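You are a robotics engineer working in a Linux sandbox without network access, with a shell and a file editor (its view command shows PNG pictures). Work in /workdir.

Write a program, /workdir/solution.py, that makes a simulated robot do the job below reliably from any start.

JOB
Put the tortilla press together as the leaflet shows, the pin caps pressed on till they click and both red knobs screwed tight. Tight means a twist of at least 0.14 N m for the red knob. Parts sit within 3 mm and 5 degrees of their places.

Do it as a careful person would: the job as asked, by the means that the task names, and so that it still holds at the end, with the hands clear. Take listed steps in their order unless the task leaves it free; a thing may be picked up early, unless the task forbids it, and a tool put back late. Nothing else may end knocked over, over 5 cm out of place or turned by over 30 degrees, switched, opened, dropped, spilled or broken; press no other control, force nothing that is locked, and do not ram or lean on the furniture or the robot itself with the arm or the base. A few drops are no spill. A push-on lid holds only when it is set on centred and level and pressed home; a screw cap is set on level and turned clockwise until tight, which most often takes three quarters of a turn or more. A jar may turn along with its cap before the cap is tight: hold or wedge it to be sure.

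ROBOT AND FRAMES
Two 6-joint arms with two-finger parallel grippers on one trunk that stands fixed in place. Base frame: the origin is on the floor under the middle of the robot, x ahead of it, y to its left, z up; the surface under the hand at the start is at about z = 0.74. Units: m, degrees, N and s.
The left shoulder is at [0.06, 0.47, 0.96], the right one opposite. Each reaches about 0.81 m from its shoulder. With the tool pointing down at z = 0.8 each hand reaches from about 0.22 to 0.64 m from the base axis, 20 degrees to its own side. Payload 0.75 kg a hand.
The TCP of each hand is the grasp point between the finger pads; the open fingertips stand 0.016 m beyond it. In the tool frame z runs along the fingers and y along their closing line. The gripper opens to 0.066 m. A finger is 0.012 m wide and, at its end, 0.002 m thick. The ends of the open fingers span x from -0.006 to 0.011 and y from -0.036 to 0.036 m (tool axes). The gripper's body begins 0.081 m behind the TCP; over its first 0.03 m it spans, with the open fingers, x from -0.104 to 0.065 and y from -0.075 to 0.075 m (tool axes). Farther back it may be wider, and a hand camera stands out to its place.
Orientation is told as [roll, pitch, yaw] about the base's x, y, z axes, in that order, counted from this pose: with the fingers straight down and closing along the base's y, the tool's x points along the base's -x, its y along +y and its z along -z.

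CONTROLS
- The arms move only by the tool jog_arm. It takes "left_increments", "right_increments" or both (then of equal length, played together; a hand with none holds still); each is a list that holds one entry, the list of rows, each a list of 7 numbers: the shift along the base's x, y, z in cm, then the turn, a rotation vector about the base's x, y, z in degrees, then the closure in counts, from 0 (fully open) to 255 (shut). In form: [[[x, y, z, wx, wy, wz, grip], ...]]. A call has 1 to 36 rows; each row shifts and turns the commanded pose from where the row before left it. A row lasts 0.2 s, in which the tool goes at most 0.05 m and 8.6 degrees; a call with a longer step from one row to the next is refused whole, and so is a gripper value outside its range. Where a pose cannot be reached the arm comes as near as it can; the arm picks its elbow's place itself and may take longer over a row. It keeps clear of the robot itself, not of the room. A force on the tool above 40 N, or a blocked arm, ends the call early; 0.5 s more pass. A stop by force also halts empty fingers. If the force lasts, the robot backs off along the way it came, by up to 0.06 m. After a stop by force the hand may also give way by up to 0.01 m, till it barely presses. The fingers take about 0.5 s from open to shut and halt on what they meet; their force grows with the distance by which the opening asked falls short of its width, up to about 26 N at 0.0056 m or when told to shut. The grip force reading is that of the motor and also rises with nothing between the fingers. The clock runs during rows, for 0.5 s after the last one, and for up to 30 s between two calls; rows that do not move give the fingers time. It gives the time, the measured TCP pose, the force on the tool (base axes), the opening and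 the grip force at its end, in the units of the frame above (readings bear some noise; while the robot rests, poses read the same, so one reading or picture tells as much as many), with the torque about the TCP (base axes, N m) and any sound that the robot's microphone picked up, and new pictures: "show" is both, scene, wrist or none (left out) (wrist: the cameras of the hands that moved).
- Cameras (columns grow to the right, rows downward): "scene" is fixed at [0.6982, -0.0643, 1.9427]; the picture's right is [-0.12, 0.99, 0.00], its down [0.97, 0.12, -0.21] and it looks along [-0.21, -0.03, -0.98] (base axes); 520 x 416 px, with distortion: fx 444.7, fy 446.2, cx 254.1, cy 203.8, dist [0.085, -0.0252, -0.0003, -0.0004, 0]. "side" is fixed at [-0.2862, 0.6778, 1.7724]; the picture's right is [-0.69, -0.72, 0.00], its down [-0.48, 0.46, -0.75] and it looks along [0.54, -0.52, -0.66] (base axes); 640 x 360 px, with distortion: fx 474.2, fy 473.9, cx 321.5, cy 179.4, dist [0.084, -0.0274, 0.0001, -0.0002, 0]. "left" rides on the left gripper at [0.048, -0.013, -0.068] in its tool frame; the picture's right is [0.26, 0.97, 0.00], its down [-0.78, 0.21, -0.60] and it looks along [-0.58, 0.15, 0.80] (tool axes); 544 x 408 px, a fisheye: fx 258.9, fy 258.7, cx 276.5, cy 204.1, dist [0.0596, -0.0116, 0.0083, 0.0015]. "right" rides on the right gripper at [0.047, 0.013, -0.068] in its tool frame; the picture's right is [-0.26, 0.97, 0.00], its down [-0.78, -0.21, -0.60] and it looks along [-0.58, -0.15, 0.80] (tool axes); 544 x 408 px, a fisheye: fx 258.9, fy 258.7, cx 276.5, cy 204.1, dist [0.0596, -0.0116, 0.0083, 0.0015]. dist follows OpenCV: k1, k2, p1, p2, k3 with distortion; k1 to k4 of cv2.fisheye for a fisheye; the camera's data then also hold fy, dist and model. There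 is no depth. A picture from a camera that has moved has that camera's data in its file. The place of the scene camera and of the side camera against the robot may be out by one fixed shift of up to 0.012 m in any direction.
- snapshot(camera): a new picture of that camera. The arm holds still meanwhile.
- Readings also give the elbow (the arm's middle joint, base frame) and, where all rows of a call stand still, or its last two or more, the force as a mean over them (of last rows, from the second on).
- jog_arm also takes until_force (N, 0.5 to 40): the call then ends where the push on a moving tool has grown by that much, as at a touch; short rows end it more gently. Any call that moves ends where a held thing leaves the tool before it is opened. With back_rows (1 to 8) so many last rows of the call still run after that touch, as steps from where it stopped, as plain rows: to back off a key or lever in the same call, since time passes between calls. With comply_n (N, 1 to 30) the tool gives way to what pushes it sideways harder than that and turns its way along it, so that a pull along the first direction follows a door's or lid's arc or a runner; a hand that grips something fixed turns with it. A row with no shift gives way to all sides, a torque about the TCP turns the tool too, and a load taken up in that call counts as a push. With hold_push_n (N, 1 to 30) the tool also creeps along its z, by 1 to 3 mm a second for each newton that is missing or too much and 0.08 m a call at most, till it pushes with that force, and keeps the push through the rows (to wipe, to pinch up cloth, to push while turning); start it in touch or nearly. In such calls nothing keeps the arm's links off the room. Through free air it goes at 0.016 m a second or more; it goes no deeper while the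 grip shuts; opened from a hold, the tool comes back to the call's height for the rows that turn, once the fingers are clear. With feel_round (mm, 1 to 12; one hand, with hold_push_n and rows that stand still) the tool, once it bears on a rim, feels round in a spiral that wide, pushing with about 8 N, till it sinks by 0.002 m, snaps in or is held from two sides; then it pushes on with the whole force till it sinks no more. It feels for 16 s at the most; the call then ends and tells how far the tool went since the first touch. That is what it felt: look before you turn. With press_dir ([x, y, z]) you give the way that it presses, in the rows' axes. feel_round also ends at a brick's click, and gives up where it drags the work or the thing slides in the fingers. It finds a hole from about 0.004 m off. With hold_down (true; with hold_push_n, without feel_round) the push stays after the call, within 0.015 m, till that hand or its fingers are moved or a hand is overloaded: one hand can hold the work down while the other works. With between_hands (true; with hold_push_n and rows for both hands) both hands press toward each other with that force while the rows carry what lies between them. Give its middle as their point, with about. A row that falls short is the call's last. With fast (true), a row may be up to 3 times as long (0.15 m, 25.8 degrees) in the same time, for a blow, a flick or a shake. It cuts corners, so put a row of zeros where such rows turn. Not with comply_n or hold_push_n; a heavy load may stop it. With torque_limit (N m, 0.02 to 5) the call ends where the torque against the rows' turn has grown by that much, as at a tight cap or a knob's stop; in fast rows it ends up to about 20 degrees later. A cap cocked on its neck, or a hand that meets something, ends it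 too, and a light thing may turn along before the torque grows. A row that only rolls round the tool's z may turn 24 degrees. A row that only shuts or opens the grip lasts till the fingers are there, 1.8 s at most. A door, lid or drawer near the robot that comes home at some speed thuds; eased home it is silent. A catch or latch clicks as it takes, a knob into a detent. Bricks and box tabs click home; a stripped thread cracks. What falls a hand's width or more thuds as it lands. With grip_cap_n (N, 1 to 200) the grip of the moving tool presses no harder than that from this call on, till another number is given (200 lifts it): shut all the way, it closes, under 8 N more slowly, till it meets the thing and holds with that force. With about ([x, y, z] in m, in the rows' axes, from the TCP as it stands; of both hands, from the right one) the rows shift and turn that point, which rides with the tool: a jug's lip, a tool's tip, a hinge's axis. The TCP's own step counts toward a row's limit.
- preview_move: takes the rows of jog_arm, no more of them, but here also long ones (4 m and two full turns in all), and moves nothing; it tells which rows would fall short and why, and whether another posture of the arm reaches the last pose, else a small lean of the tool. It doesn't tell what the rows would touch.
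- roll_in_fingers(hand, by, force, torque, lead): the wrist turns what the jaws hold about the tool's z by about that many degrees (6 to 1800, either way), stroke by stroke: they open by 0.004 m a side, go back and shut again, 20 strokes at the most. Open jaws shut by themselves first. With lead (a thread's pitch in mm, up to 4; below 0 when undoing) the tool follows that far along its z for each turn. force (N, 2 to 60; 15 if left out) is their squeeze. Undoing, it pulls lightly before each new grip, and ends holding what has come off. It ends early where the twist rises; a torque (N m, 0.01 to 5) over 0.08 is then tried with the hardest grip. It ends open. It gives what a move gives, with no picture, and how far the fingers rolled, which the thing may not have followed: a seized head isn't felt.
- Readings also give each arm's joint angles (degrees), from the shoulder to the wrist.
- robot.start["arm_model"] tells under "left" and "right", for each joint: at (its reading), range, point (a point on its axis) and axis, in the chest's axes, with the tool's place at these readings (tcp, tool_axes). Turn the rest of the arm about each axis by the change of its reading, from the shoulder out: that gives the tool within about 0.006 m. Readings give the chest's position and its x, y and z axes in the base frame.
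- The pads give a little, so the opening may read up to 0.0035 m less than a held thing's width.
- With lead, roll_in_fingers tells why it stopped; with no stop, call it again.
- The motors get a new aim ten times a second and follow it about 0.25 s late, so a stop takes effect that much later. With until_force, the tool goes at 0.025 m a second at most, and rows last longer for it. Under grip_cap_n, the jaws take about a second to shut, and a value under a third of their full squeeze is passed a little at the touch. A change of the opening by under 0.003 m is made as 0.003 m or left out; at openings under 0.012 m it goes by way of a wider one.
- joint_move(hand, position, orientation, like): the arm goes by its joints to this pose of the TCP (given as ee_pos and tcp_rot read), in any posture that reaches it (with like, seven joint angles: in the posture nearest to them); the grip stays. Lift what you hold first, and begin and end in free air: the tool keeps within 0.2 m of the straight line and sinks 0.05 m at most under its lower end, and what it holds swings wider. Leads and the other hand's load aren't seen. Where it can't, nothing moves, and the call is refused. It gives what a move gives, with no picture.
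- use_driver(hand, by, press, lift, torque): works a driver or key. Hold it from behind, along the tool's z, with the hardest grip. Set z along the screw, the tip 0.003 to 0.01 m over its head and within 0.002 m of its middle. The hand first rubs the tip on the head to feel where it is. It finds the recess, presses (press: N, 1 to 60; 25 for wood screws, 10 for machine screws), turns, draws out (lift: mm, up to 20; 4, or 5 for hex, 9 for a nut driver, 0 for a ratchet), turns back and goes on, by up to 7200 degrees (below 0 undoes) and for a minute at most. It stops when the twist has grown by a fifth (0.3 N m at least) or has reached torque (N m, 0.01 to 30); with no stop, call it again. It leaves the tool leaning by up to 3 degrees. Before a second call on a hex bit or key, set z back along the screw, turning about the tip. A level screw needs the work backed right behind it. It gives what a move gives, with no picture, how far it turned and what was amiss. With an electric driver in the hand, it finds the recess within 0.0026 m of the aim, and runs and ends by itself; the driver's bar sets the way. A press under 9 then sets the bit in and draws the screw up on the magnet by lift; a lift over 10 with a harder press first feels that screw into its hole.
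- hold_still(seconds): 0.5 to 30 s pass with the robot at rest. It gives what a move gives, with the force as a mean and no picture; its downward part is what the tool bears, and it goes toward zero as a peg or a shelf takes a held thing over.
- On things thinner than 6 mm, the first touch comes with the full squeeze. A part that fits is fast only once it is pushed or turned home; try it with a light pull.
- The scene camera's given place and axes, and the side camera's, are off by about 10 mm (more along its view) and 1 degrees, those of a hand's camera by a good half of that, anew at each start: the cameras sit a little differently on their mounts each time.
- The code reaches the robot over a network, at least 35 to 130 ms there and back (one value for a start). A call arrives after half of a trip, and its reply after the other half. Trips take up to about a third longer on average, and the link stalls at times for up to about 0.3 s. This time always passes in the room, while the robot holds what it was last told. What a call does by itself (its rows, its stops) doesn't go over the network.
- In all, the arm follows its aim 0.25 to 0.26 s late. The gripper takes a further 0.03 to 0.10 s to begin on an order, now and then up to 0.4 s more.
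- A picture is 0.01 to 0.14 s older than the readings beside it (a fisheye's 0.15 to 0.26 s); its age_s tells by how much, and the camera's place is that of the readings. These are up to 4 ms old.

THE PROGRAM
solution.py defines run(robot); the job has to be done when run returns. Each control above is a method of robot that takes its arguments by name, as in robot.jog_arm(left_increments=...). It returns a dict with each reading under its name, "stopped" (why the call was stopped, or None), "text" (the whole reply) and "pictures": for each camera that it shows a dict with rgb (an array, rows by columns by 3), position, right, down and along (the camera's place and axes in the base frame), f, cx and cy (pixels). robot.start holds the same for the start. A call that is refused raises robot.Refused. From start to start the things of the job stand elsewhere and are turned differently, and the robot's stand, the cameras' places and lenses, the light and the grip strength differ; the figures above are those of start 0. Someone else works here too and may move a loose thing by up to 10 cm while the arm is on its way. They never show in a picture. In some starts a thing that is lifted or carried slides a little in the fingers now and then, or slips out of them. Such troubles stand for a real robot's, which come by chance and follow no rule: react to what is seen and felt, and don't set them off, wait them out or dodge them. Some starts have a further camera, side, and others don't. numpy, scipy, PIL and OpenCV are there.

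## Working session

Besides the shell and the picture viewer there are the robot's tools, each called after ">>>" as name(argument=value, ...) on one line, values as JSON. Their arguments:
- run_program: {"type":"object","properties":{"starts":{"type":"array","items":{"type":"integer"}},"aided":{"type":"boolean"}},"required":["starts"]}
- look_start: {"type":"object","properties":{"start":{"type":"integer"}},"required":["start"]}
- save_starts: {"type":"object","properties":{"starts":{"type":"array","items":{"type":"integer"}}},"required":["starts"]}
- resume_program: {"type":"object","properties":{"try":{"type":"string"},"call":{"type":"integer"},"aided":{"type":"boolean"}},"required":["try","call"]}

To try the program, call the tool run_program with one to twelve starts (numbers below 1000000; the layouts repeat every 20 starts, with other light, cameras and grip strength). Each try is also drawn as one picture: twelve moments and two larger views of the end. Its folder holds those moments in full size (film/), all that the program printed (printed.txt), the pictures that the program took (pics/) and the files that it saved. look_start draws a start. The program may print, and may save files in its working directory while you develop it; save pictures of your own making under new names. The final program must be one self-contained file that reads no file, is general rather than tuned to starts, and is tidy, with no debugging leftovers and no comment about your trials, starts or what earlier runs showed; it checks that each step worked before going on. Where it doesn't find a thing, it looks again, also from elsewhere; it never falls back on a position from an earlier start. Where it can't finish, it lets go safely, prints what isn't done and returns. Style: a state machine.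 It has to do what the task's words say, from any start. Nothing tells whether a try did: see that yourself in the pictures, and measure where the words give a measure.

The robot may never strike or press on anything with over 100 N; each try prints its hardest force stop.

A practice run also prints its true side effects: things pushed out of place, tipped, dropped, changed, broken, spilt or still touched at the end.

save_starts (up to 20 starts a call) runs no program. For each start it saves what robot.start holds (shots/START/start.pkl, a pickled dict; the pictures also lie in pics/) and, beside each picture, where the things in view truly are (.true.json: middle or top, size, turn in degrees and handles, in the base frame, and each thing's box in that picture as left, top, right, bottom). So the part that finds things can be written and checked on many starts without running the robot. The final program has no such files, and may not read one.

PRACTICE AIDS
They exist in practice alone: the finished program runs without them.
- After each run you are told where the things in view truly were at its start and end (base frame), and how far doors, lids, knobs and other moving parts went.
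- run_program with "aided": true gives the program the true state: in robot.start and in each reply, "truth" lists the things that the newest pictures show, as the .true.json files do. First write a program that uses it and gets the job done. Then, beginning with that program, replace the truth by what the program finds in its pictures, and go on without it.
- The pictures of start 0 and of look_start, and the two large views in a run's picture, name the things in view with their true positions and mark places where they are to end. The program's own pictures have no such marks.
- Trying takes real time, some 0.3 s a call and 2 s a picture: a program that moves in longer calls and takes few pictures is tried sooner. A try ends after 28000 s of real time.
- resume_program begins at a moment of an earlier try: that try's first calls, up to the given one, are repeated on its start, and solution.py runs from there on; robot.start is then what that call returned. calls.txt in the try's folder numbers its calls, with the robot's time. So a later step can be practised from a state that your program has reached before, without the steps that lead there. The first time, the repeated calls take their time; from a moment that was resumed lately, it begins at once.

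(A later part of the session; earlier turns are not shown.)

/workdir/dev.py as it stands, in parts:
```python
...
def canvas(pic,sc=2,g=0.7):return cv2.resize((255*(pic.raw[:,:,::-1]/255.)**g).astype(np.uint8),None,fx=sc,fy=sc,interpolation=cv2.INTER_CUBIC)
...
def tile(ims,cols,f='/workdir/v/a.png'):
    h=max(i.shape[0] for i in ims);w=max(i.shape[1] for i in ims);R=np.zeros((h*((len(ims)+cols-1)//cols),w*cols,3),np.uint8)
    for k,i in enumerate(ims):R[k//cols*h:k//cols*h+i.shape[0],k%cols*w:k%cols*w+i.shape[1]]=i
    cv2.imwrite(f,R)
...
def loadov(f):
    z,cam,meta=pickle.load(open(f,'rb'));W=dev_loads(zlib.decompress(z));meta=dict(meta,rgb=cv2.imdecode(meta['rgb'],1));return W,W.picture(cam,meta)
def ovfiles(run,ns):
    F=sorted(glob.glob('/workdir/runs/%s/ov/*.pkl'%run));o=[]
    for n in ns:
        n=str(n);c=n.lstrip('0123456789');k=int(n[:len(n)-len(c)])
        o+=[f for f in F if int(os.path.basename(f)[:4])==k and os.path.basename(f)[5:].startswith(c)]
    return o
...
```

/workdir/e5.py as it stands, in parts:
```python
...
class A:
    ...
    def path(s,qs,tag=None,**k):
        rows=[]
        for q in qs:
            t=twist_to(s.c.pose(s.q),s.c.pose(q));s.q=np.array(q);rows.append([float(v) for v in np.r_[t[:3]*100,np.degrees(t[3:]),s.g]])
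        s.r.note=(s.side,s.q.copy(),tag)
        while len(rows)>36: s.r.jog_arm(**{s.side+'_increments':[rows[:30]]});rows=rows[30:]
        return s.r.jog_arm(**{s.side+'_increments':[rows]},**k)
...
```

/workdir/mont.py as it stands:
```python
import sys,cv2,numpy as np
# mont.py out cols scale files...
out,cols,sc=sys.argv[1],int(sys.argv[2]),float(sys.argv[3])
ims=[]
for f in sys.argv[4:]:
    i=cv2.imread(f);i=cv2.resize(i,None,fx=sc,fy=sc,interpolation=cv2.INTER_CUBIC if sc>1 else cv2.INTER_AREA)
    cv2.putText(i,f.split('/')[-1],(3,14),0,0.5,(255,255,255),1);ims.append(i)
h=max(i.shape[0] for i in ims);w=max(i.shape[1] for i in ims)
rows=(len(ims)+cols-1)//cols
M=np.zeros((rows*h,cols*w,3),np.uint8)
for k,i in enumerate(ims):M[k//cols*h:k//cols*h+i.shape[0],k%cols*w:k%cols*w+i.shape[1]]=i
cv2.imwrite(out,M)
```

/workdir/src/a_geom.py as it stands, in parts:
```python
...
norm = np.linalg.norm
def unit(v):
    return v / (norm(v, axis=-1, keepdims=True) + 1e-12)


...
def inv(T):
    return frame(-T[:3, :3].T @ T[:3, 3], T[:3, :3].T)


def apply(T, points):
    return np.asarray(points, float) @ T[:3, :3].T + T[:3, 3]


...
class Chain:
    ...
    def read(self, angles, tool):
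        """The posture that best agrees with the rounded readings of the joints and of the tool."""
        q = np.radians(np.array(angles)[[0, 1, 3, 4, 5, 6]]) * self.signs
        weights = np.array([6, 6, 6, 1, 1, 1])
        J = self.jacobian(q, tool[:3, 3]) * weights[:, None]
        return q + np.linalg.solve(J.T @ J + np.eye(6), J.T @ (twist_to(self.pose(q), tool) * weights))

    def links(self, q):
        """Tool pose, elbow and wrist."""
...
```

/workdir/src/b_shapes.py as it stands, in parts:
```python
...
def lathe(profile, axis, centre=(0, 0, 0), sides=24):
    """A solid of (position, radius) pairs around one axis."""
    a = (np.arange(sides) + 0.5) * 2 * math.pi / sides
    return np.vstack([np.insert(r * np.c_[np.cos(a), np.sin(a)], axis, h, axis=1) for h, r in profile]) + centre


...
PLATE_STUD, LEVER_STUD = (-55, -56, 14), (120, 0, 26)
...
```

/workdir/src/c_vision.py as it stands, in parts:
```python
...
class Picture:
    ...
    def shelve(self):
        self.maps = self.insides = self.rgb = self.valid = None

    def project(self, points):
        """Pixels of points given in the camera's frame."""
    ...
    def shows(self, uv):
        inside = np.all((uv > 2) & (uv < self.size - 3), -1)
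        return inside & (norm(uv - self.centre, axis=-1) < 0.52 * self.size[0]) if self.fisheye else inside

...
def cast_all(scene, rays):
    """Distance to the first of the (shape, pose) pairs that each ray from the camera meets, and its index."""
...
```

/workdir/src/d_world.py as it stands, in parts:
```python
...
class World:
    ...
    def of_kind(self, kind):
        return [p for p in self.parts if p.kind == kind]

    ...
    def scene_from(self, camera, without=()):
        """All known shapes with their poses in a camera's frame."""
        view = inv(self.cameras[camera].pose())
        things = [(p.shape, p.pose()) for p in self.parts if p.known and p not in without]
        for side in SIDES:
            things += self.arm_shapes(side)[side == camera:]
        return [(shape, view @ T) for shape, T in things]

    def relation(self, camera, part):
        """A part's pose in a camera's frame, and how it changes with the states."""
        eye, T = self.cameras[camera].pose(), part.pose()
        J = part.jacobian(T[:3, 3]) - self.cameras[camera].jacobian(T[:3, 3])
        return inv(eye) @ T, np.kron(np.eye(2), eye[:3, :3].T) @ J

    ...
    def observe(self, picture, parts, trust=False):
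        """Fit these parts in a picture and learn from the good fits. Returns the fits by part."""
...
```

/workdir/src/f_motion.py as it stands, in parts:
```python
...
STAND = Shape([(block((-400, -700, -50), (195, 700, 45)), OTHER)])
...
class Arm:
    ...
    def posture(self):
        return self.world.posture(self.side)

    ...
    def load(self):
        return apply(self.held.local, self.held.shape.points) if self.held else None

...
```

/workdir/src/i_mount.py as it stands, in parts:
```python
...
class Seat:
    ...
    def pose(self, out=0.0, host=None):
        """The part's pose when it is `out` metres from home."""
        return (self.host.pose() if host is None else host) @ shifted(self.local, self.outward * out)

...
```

View /workdir/v/a.png

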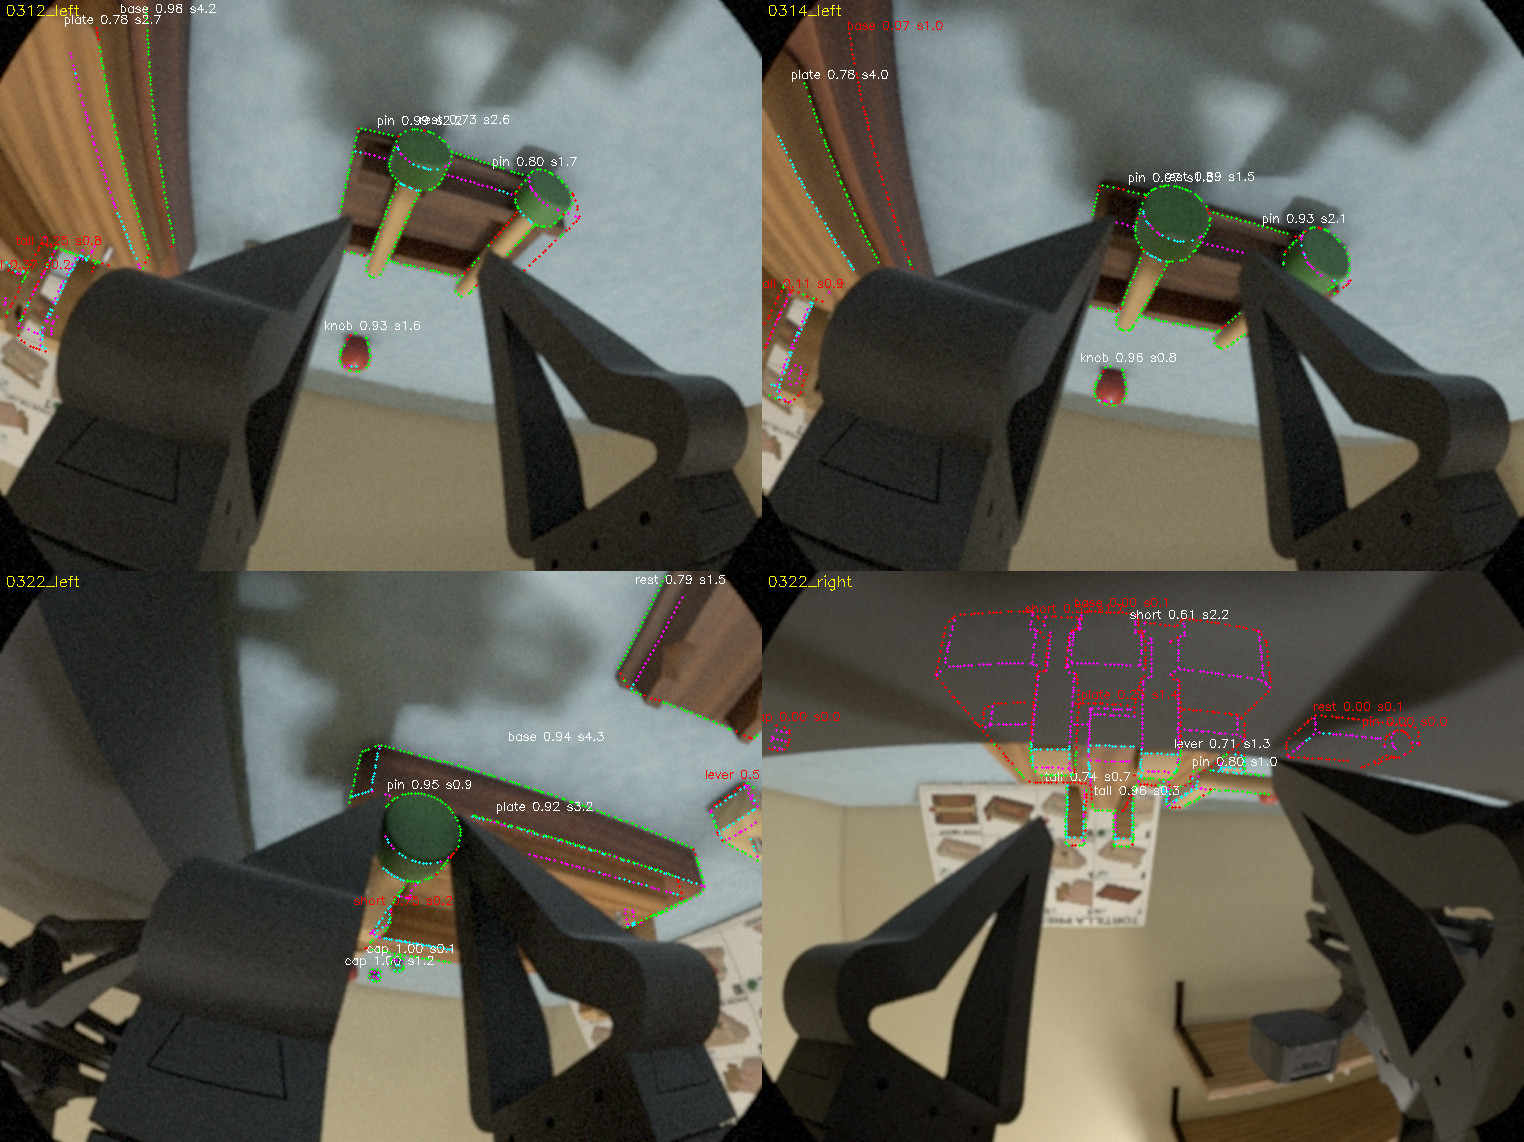

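```bash
cd /workdir && cat dev.py && cat > t16.py <<'EOF'
exec(open('/workdir/dev.py').read())
for f in ovfiles('018_start16',['322r','322l']):
    W,pic=loadov(f)
    E=W.cameras[pic.camera].pose();print(E.round(3)); print(W.hands[pic.camera].pose().round(3), np.degrees(W.posture(pic.camera)))
    print(W.chains[pic.camera].links(W.posture(pic.camera))[1:])
EOF
python3 t16.py; ls runs/018_start16 runs/018_start16/film; tail -5 runs/018_start16/calls.txt
```

```text
"""dev helpers: loads src modules into one namespace"""
import glob,pickle,json,time,sys,os
for f in sorted(glob.glob('/workdir/src/[a-z]_*.py')): exec(compile(open(f).read(),f,'exec'))
exec(compile(open('/workdir/src/dev_log.py').read(),'dev_log.py','exec'))
from kin import readlog,dec
VERB=[0]
def note(*a):
    if VERB[0]:print(*a)
np.set_printoptions(precision=2,suppress=True,linewidth=200)
LAY=json.load(open('/workdir/layouts.json'))
NAMES={'press base':'base','short upright':'short','tall upright':'tall','pressing plate':'plate','press lever':'lever','hinge pin':'pin','red knob':'knob','pin cap':'cap','pin rest':'rest','leaflet':'leaflet'}
def truepose(t):
    k=NAMES[t['name']];x,y,z=t['centre'];a=t['yaw']
    if k=='plate':return flat(x,y,a)@frame((-0.02,0,0))
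    if k=='pin':return flat(x,y,a+90,z)@frame((-0.0435,0,0))
    if k=='cap':return flat(x,y,a+90,z)
    if k in('rest','leaflet'):return flat(x,y,a+90)
    return flat(x,y,a)
def truth(s):return [(NAMES[t['name']],truepose(t)) for t in LAY[str(s%20)]]
def canvas(pic,sc=2,g=0.7):return cv2.resize((255*(pic.raw[:,:,::-1]/255.)**g).astype(np.uint8),None,fx=sc,fy=sc,interpolation=cv2.INTER_CUBIC)
def drawfits(pic,fits,sc=2,im=None):
    im=canvas(pic,sc) if im is None else im
    for p,e in fits.items():
        uv=pic.project(apply(e.pose,e.points))
        for u,g,s in zip(uv,e.good,e.strong):
            c=((0,255,0) if s else (255,255,0)) if g>0.3 else ((0,0,255) if s else (255,0,255))
            cv2.circle(im,(int((u[0]+.5)*sc),int((u[1]+.5)*sc)),1 if sc>1.5 else 0,c,-1)
        c=uv.mean(0);cv2.putText(im,'%s %.2f s%.1f'%(p.kind,e.quality,e.surprise),(int(c[0]*sc)-30,int(uv[:,1].min()*sc)-4),0,0.4,(255,255,255) if getattr(e,'taken',1) else (0,0,255),1)
    return im
def tile(ims,cols,f='/workdir/v/a.png'):
    h=max(i.shape[0] for i in ims);w=max(i.shape[1] for i in ims);R=np.zeros((h*((len(ims)+cols-1)//cols),w*cols,3),np.uint8)
    for k,i in enumerate(ims):R[k//cols*h:k//cols*h+i.shape[0],k%cols*w:k%cols*w+i.shape[1]]=i
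    cv2.imwrite(f,R)
def replay(d):
    L=readlog(d);s=dict(L[0][2]);s['pictures']={c:dec(p) for c,p in s['pictures'].items()};W=World(s);pics=[]
    for n,k,r,note,t in L:
        if 'left_ee_pos' in r:W.set_state(W.read_state(r))
        for c,p in r['pictures'].items():pics.append(W.picture(c,dec(p)))
    return W,pics,L
def loadov(f):
    z,cam,meta=pickle.load(open(f,'rb'));W=dev_loads(zlib.decompress(z));meta=dict(meta,rgb=cv2.imdecode(meta['rgb'],1));return W,W.picture(cam,meta)
def ovfiles(run,ns):
    F=sorted(glob.glob('/workdir/runs/%s/ov/*.pkl'%run));o=[]
    for n in ns:
        n=str(n);c=n.lstrip('0123456789');k=int(n[:len(n)-len(c)])
        o+=[f for f in F if int(os.path.basename(f)[:4])==k and os.path.basename(f)[5:].startswith(c)]
    return o
def calls(run):
    f=open('/workdir/runs/%s/log.pkl'%run,'rb');L=[]
    while True:
        try:L.append(pickle.load(f))
        except EOFError:return L
class Replay:
    """a robot that gives back the logged replies"""
    class Refused(Exception):pass
    def __init__(s,run):
        s.d='/workdir/runs/%s/pics/'%run;s.L=calls(run);s.k=0;F=sorted(f[:-4] for f in os.listdir(s.d) if f.endswith('.png'))
        s.q={c:[f for f in F if f.endswith('_'+c)] for c in('scene','side','left','right')}
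        s.start=dict(s.L[0][2],pictures={c:s.pic(c) for c in s.q if s.q[c] and s.q[c][0].startswith('000')})
    def pic(s,c):
        f=s.d+s.q[c].pop(0);return dict(json.load(open(f+'.json')),rgb=cv2.imread(f+'.png')[:,:,::-1].copy())
    def __getattr__(s,name):
        def f(**k):
            s.k+=1;n,kk,e,x,i=s.L[s.k];assert n==name,(n,name,s.k)
            cams=[kk['camera']] if n=='snapshot' else [c for c in SIDES if c+'_increments' in kk] if kk.get('show') else []
            return dict(e,pictures={c:s.pic(c) for c in cams})
        return f
def errs(W,s):
    o=[];TT=truth(s)
    for p in W.parts[1:]:
        if not p.known:o.append(p.kind+' MISSING');continue
        T=min([T for k,T in TT if k==p.kind],key=lambda T:norm(T[:3,3]-p.pose()[:3,3]));t=twist_to(T,p.pose())
        a=wrap(heading(p.pose()[:3,0])-heading(T[:3,0]),{'base':180,'tall':180,'short':180,'knob':1,'rest':180}.get(p.kind,360))
        o.append('%s %.0f,%.0f,%.0f'%(p.kind,t[0]*1e3,t[1]*1e3,a))
    return '|'.join(o)
[[-0.17  0.01  0.99  0.07]
 [ 0.99  0.01  0.17  0.01]
 [-0.01  1.   -0.01  0.87]
 [ 0.    0.    0.    1.  ]]
[[-0.54 -0.31  0.78  0.16]
 [-0.36  0.93  0.12  0.03]
 [-0.76 -0.21 -0.61  0.86]
 [ 0.    0.    0.    1.  ]] [ 96.4   38.43  86.92 -58.81  67.49 102.4 ]
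(array([ 0.03, -0.24,  1.16]), array([0.01, 0.  , 0.98]))
[[ 0.96  0.23  0.17  0.23]
 [ 0.25 -0.45 -0.86  0.24]
 [-0.12  0.87 -0.48  0.88]
 [ 0.    0.    0.    1.  ]]
[[-0.02  1.    0.    0.25]
 [ 0.9   0.02 -0.43  0.16]
 [-0.43 -0.01 -0.9   0.83]
 [ 0.    0.    0.    1.  ]] [-49.25   8.7  132.2  -41.12  24.97  74.87]
(array([0.13, 0.39, 1.25]), array([0.25, 0.25, 1.01]))
runs/018_start16:
calls.txt
ck
film
film.png
log.pkl
notes.txt
ov
pics
printed.txt
solution.py

runs/018_start16/film:
00_0s.png
01_40s.png
02_77s.png
03_124s.png
04_160s.png
05_202s.png
06_255s.png
07_329s.png
08_397s.png
09_525s.png
10_620s.png
11_704s.png
457 693.4 s jog_arm
458 694.1 s jog_arm
459 698.6 s jog_arm
460 704.0 s jog_arm
461 704.0 s snapshot
```

```bash
cd /workdir && python3 mont.py v/a.png 2 1.5 start0/pics/000_side.png start0/pics/000_scene.png runs/018_start16/film/09_525s.png runs/018_start16/film/11_704s.png; python3 -c "
import cv2;print(cv2.imread('/workdir/v/a.png').shape)"
```

```text
(1248, 1920, 3)
```

View /workdir/v/a.png

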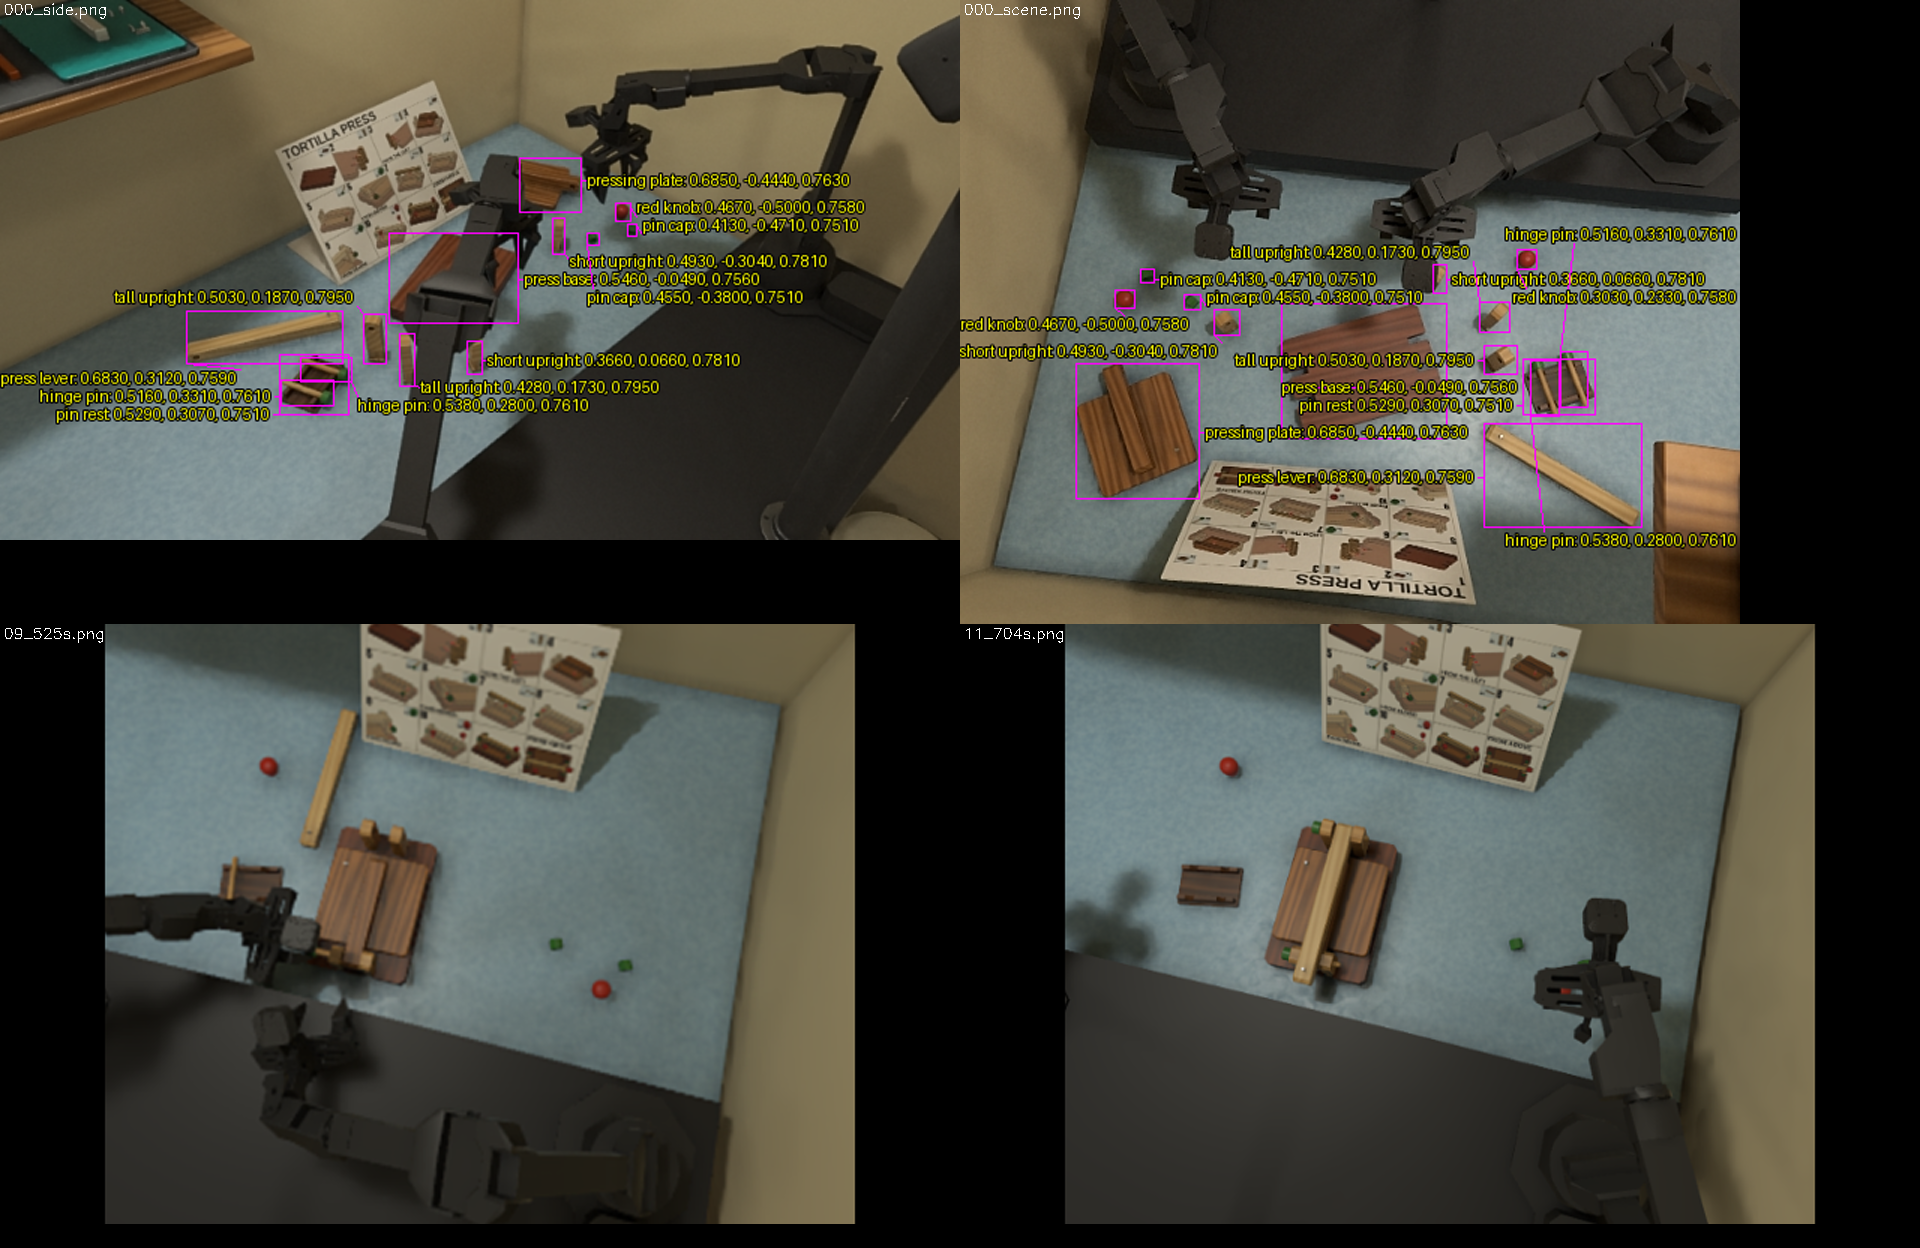

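```bash
cd /workdir && cat > t16.py <<'EOF'
exec(open('/workdir/dev.py').read())
for s in range(0,20,3):
    st=pickle.load(open('shots/%d/start.pkl'%s,'rb'));m=st['arm_model']['left'];print(s,st['chest position'],np.array(m['point'])[:2],st['chest axes'][0])
ims=[]
for f in ovfiles('018_start16',['322r','322l','310s','364s']):
    W,pic=loadov(f);im=canvas(pic,2)
    E=W.cameras[pic.camera].pose()
    for x,z,c in ((0.18,0.74,(0,255,0)),(0.18,0.833,(0,0,255)),(0.16,0.833,(255,0,0)),(0.16,0.74,(255,255,0))):
        P=np.c_[np.full(100,x),np.linspace(-.6,.6,100),np.full(100,z)]
        C=apply(inv(E),P);uv=pic.project(C)
        for u in uv[pic.shows(uv)&(C[:,2]>0)]:cv2.circle(im,(int(u[0]*2+1),int(u[1]*2+1)),1,c,-1)
    ims.append(im)
tile(ims,2)
EOF
python3 t16.py
```

```text
0 [0.0, 0.0, 0.96] [[ 0.06  0.47 -0.05]
 [ 0.06  0.47  0.  ]] [1.0, 0.0004, 0.0]
3 [0.0, -0.0001, 0.96] [[ 0.06  0.47 -0.05]
 [ 0.06  0.47  0.  ]] [1.0, 0.0, 0.0]
6 [0.0001, 0.0001, 0.9598] [[ 0.06  0.47 -0.05]
 [ 0.06  0.47  0.  ]] [1.0, 0.0, 0.0]
9 [-0.0001, -0.0, 0.9601] [[ 0.06  0.47 -0.05]
 [ 0.06  0.47  0.  ]] [1.0, 0.0004, 0.0]
12 [-0.0002, 0.0, 0.96] [[ 0.06  0.47 -0.05]
 [ 0.06  0.47  0.  ]] [1.0, 0.0, 0.0]
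15 [-0.0001, 0.0, 0.96] [[ 0.06  0.47 -0.05]
 [ 0.06  0.47  0.  ]] [1.0, 0.0, 0.0]
18 [-0.0, 0.0001, 0.96] [[ 0.06  0.47 -0.05]
 [ 0.06  0.47  0.  ]] [1.0, 0.0, 0.0]
```

View /workdir/v/a.png

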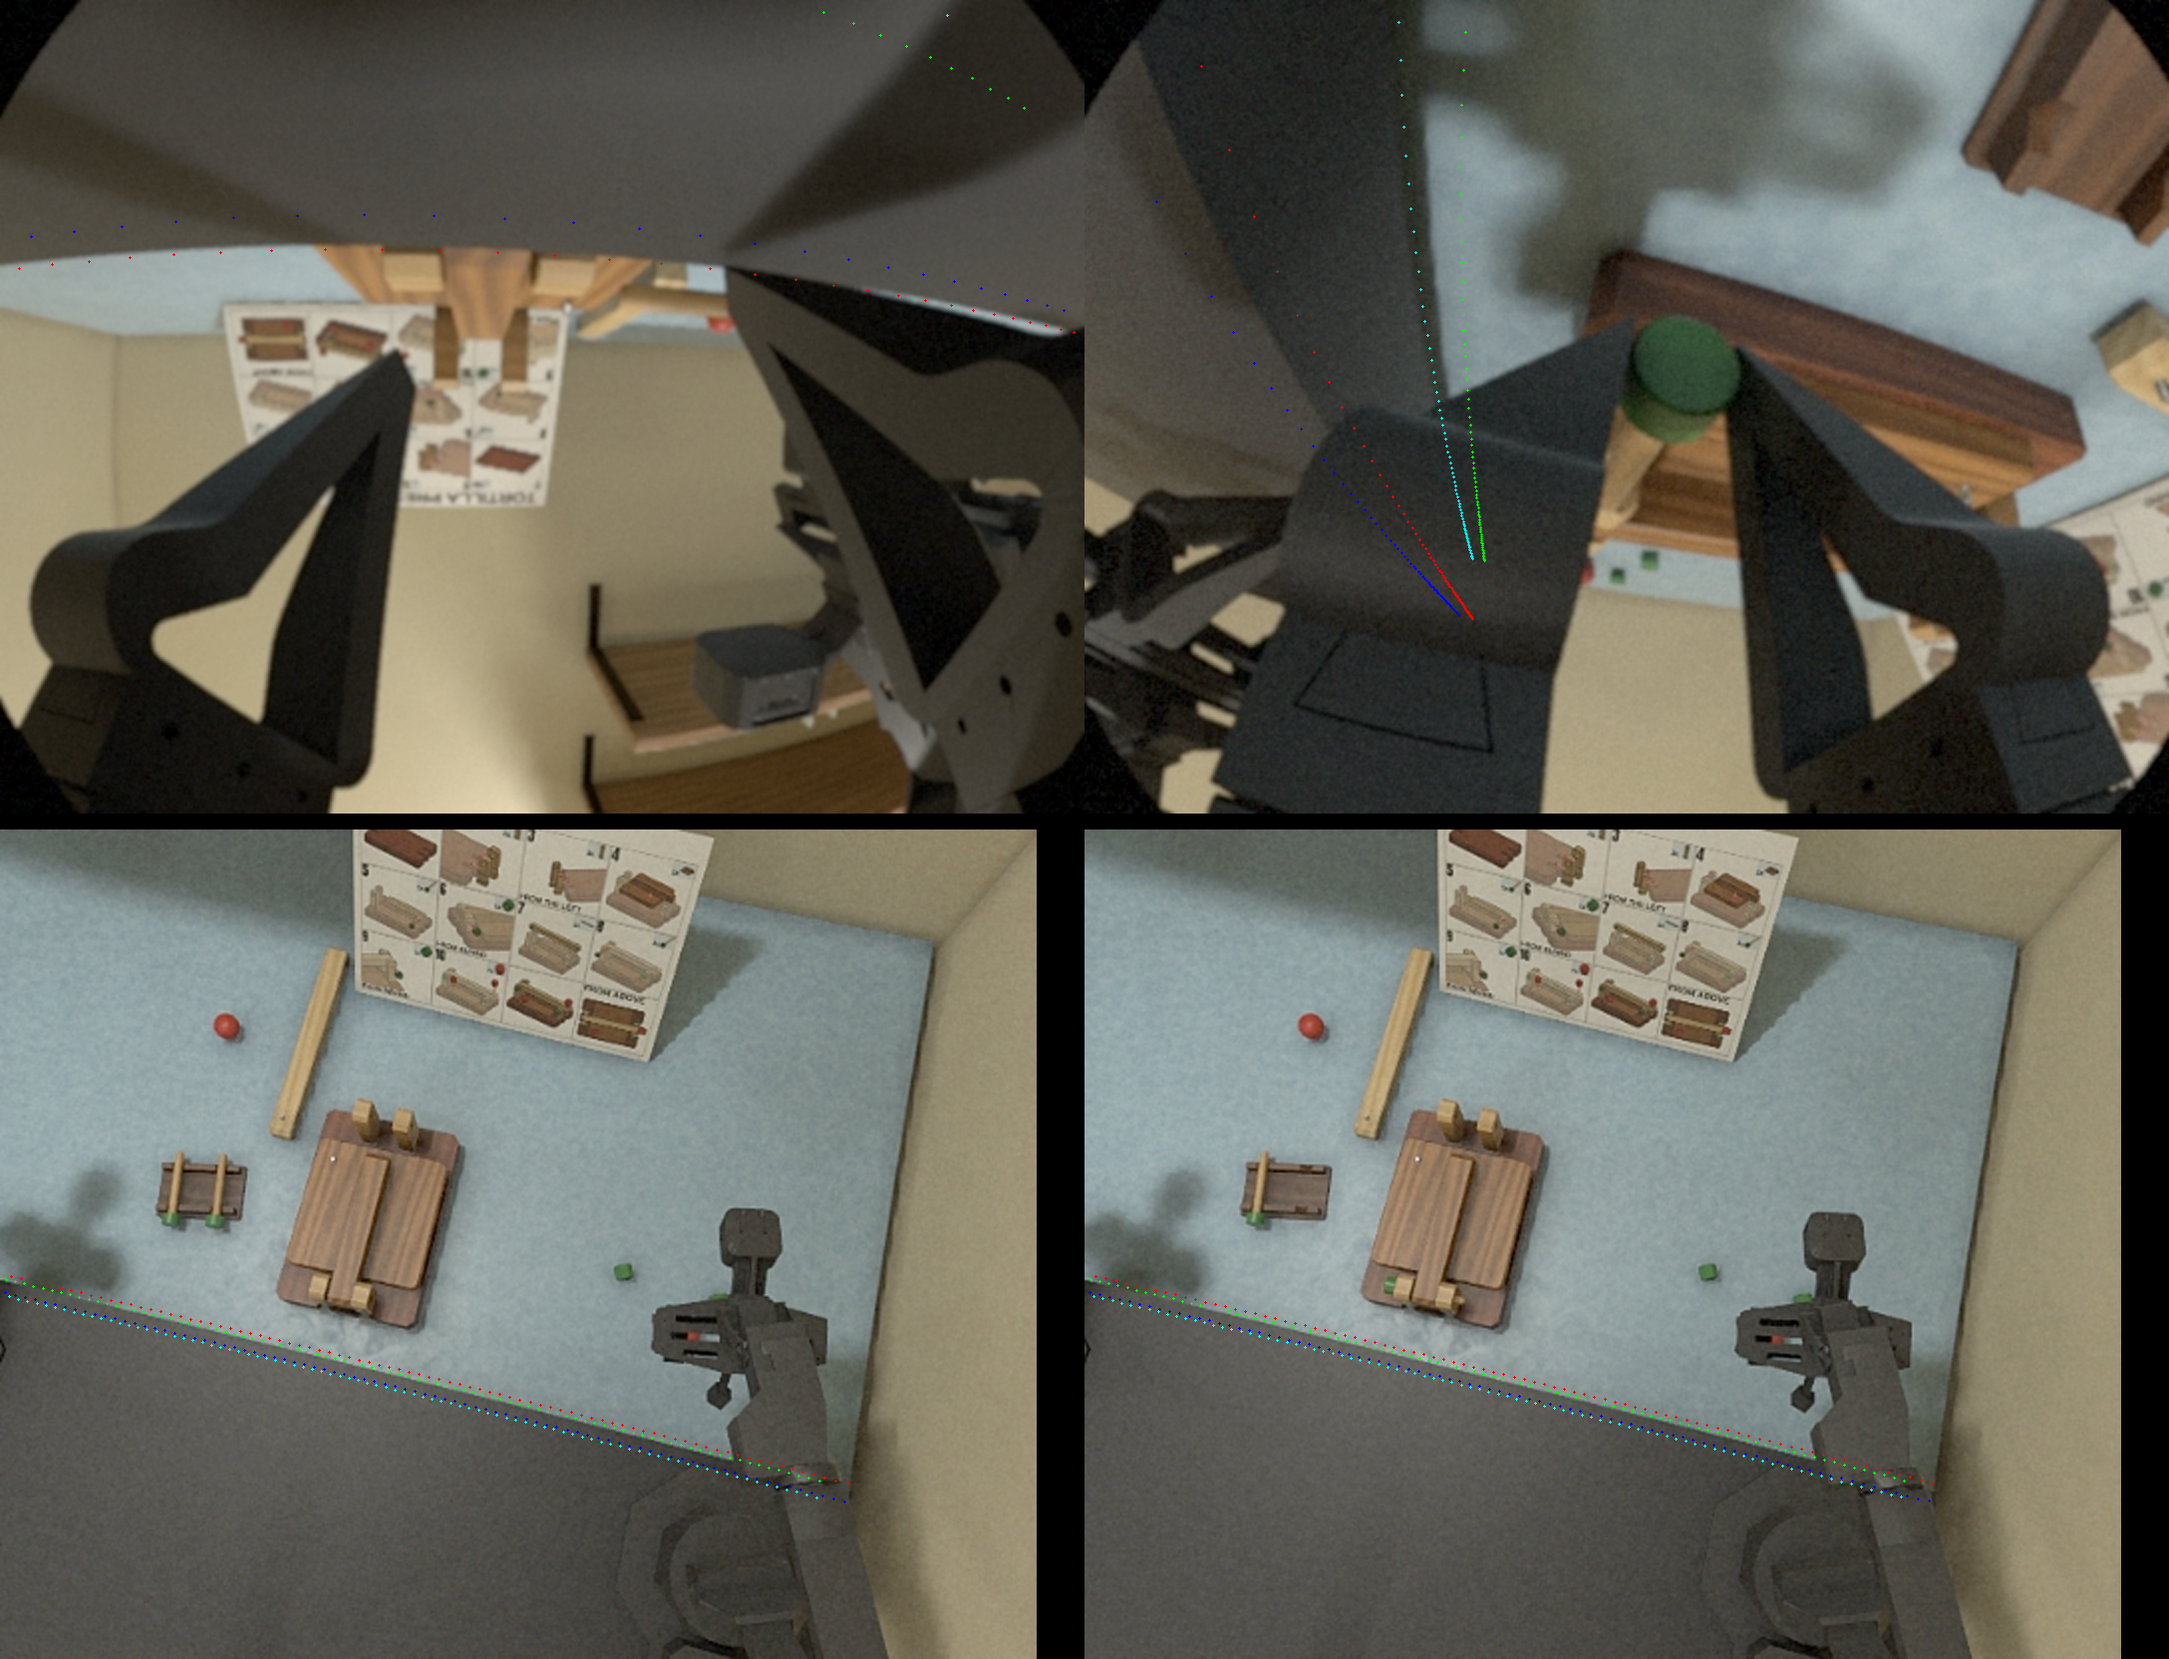

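```bash
cd /workdir
cat > t17.py <<'EOF'
exec(open('/workdir/dev.py').read())
cands=[]
for f in sorted(glob.glob('runs/018_start16/ov/*.pkl')):
    if 'scene' in f: continue
    W,pic=loadov(f)
    for kind,st in (('plate',PLATE_STUD),('lever',LEVER_STUD)):
        p=W.of_kind(kind)[0];C=W.relation(pic.camera,p)[0];c=apply(C,np.array(st)/1000+(0,0,.006));uv=pic.project(c)
        if pic.shows(uv) and norm(c)<0.2 and cast_all(W.scene_from(pic.camera,[p]),unit(c)[None])[0][0]>norm(c): cands.append((kind,norm(c),f))
ims=[]
for kind,st in (('plate',PLATE_STUD),('lever',LEVER_STUD)):
    L=sorted([c for c in cands if c[0]==kind],key=lambda c:c[2]);print(kind,len(L))
    for _,d,f in L[::max(1,len(L)//8)][:8]:
        W,pic=loadov(f);W.observe(pic,W.parts[1:]);p=W.of_kind(kind)[0];C=W.relation(pic.camera,p)[0]
        P=apply(C,lathe([(0,2.5),(12,2.5)],2,st,12)/1000);uv=pic.project(P);m=uv.mean(0)
        M=np.array([[5,0,120-5*m[0]],[0,5,120-5*m[1]]]);im=cv2.warpAffine((255*(pic.raw[:,:,::-1]/255.)**.6).astype(np.uint8),M,(240,240),flags=cv2.INTER_CUBIC)
        for u in (uv-m)*5+120:cv2.circle(im,(int(u[0]),int(u[1])),1,(0,255,0),-1)
        cv2.putText(im,os.path.basename(f)[:6]+' %.0f'%(d*1000),(3,12),0,.4,(0,255,255));ims.append(im)
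tile(ims,6)
EOF
time python3 t17.py
```

```text
plate 29
lever 4
real	0m7.226s
user	0m8.492s
sys	0m0.328s
```

View /workdir/v/a.png

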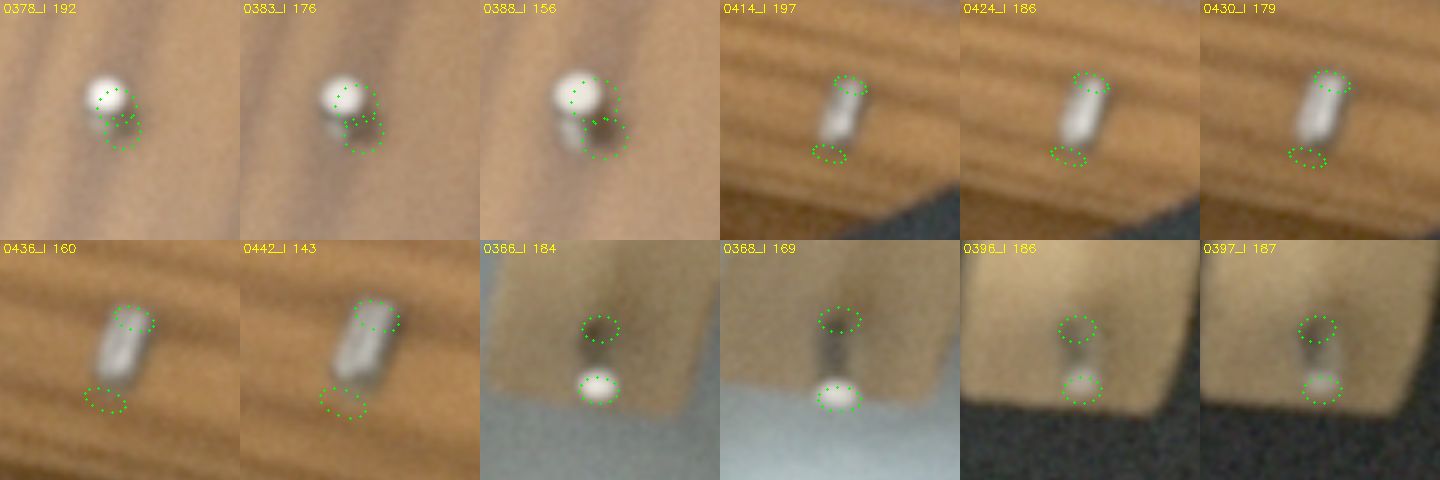

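```bash
cd /workdir && cat > t18.py <<'EOF'
exec(open('/workdir/dev.py').read())
from scipy.optimize import minimize
D={'plate':[], 'lever':[]}
for f in sorted(glob.glob('runs/018_start16/ov/*.pkl')+glob.glob('runs/017_*/ov/0[2-9]*.pkl')):
    if 'scene' in f: continue
    W,pic=loadov(f)
    for kind,st in (('plate',PLATE_STUD),('lever',LEVER_STUD)):
        p=W.of_kind(kind)[0];C=W.relation(pic.camera,p)[0];c=apply(C,np.array(st)/1000+(0,0,.006));uv=pic.project(c)
        if p.known and pic.shows(uv) and norm(c)<0.26 and cast_all(W.scene_from(pic.camera,[p]),unit(c)[None])[0][0]>norm(c):
            e=W.observe(pic,W.parts[1:]).get(p)
            if e and e.taken and e.quality>.75:
                rgb=pic.raw.astype(float)+8;g=np.log(rgb[...,2]/rgb[...,0]);pic.shelve()
                D[kind].append((pic,e.pose,g))
for kind,st in (('plate',PLATE_STUD),('lever',LEVER_STUD)):
    print(kind,len(D[kind]),[ (-C[:3,3]@C[:3,:3]*1000).round() for _,C,_ in D[kind][::6]])
    def score(v):
        t=0
        for pic,C,g in D[kind]:
            uv=pic.project(apply(C,lathe([(0,v[3]),(v[2],v[3])],2,(st[0]+v[0],st[1]+v[1],st[2]),12)/1000));m=np.round(pic.project(apply(C,np.array(st)/1000+(0,0,.006)))).astype(int)
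            if m.min()<20 or m[0]>520 or m[1]>385: continue
            M=np.zeros((160,160),np.uint8);cv2.fillConvexPoly(M,np.round(cv2.convexHull(((uv-m+20)*4+1.5).astype(np.float32))*16).astype(np.int32),255,shift=4)
            M=cv2.GaussianBlur(cv2.resize(M.astype(np.float32),(40,40),interpolation=cv2.INTER_AREA),(0,0),1.0);G=g[m[1]-20:m[1]+20,m[0]-20:m[0]+20]
            t+=np.corrcoef(M.ravel(),G.ravel())[0,1]
        return -t/len(D[kind])
    r=minimize(score,[0,0,12,2.5],method='Powell',options=dict(xtol=.02,ftol=1e-4));print(r.x,r.fun,score([0,0,12,2.5]))
EOF
time python3 t18.py
```

```text
Traceback (most recent call last):
  File "/workdir/t18.py", line 10, in <module>
    e=W.observe(pic,W.parts[1:]).get(p)
      ~~~~~~~~~^^^^^^^^^^^^^^^^^
  File "/workdir/src/d_world.py", line 248, in observe
    edges = (self.measure if trust else self.track)(picture, part) if part.known else None
            ~~~~~~~~~~~~~~~~~~~~~~~~~~~~~~~~~~~~~~~^^^^^^^^^^^^^^^
  File "/workdir/src/d_world.py", line 233, in track
    edges = self.measure(picture, part)
  File "/workdir/src/d_world.py", line 185, in measure
    fit = fit_shape(picture, part.shape, C, cover, self.scene_from(picture.camera, [part]), self.rng)
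  File "/workdir/src/c_vision.py", line 240, in fit_shape
    edges.scan(reach, 4 if reach < 15 else 7)
    ~~~~~~~~~~^^^^^^^^^^^^^^^^^^^^^^^^^^^^^^^
  File "/workdir/src/c_vision.py", line 155, in scan
    rgb = sum(sample(picture.rgb, grid + k * self.tangent[:, None]) for k in (-1.2, 0, 1.2)) / 3
          ~~~^^^^^^^^^^^^^^^^^^^^^^^^^^^^^^^^^^^^^^^^^^^^^^^^^^^^^^^^^^^^^^^^^^^^^^^^^^^^^^^
  File "/workdir/src/c_vision.py", line 155, in <genexpr>
    rgb = sum(sample(picture.rgb, grid + k * self.tangent[:, None]) for k in (-1.2, 0, 1.2)) / 3
              ~~~~~~^^^^^^^^^^^^^^^^^^^^^^^^^^^^^^^^^^^^^^^^^^^^^^^
  File "/workdir/src/c_vision.py", line 9, in sample
    return cv2.remap(image, uv[..., 0], uv[..., 1], cv2.INTER_LINEAR, borderMode=cv2.BORDER_CONSTANT)
           ~~~~~~~~~^^^^^^^^^^^^^^^^^^^^^^^^^^^^^^^^^^^^^^^^^^^^^^^^^^^^^^^^^^^^^^^^^^^^^^^^^^^^^^^^^
cv2.error: OpenCV(4.12.0) /io/opencv/modules/imgproc/src/imgwarp.cpp:694: error: (-215:Assertion failed) !ssize.empty() in function 'remapBilinear'


real	0m7.134s
user	0m11.494s
sys	0m0.247s
```

```bash
cd /workdir && sed -i 's/;pic.shelve()//' t18.py && time python3 t18.py
```

```text
plate 48 [array([ 142., -171.,   99.]), array([ 129., -195.,   87.]), array([ 132., -151.,   87.]), array([ -5., -32., 203.]), array([ -4., -29., 155.]), array([ -90., -223.,  102.]), array([ -91., -196.,  102.]), array([ -90., -156.,  102.])]
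[-0.52 -2.32 11.17  2.74] -0.5963518943561346 -0.488659437867166
lever 4 [array([ 43., 163., 214.])]
[nan nan nan nan] nan -0.021751165978402834
numpy/lib/_function_base_impl.py:3065: RuntimeWarning: invalid value encountered in divide
  c /= stddev[:, None]
numpy/lib/_function_base_impl.py:3066: RuntimeWarning: invalid value encountered in divide
  c /= stddev[None, :]
/workdir/t18.py:21: RuntimeWarning: invalid value encountered in cast
  M=np.zeros((160,160),np.uint8);cv2.fillConvexPoly(M,np.round(cv2.convexHull(((uv-m+20)*4+1.5).astype(np.float32))*16).astype(np.int32),255,shift=4)

real	0m12.921s
user	0m21.359s
sys	0m0.793s
```

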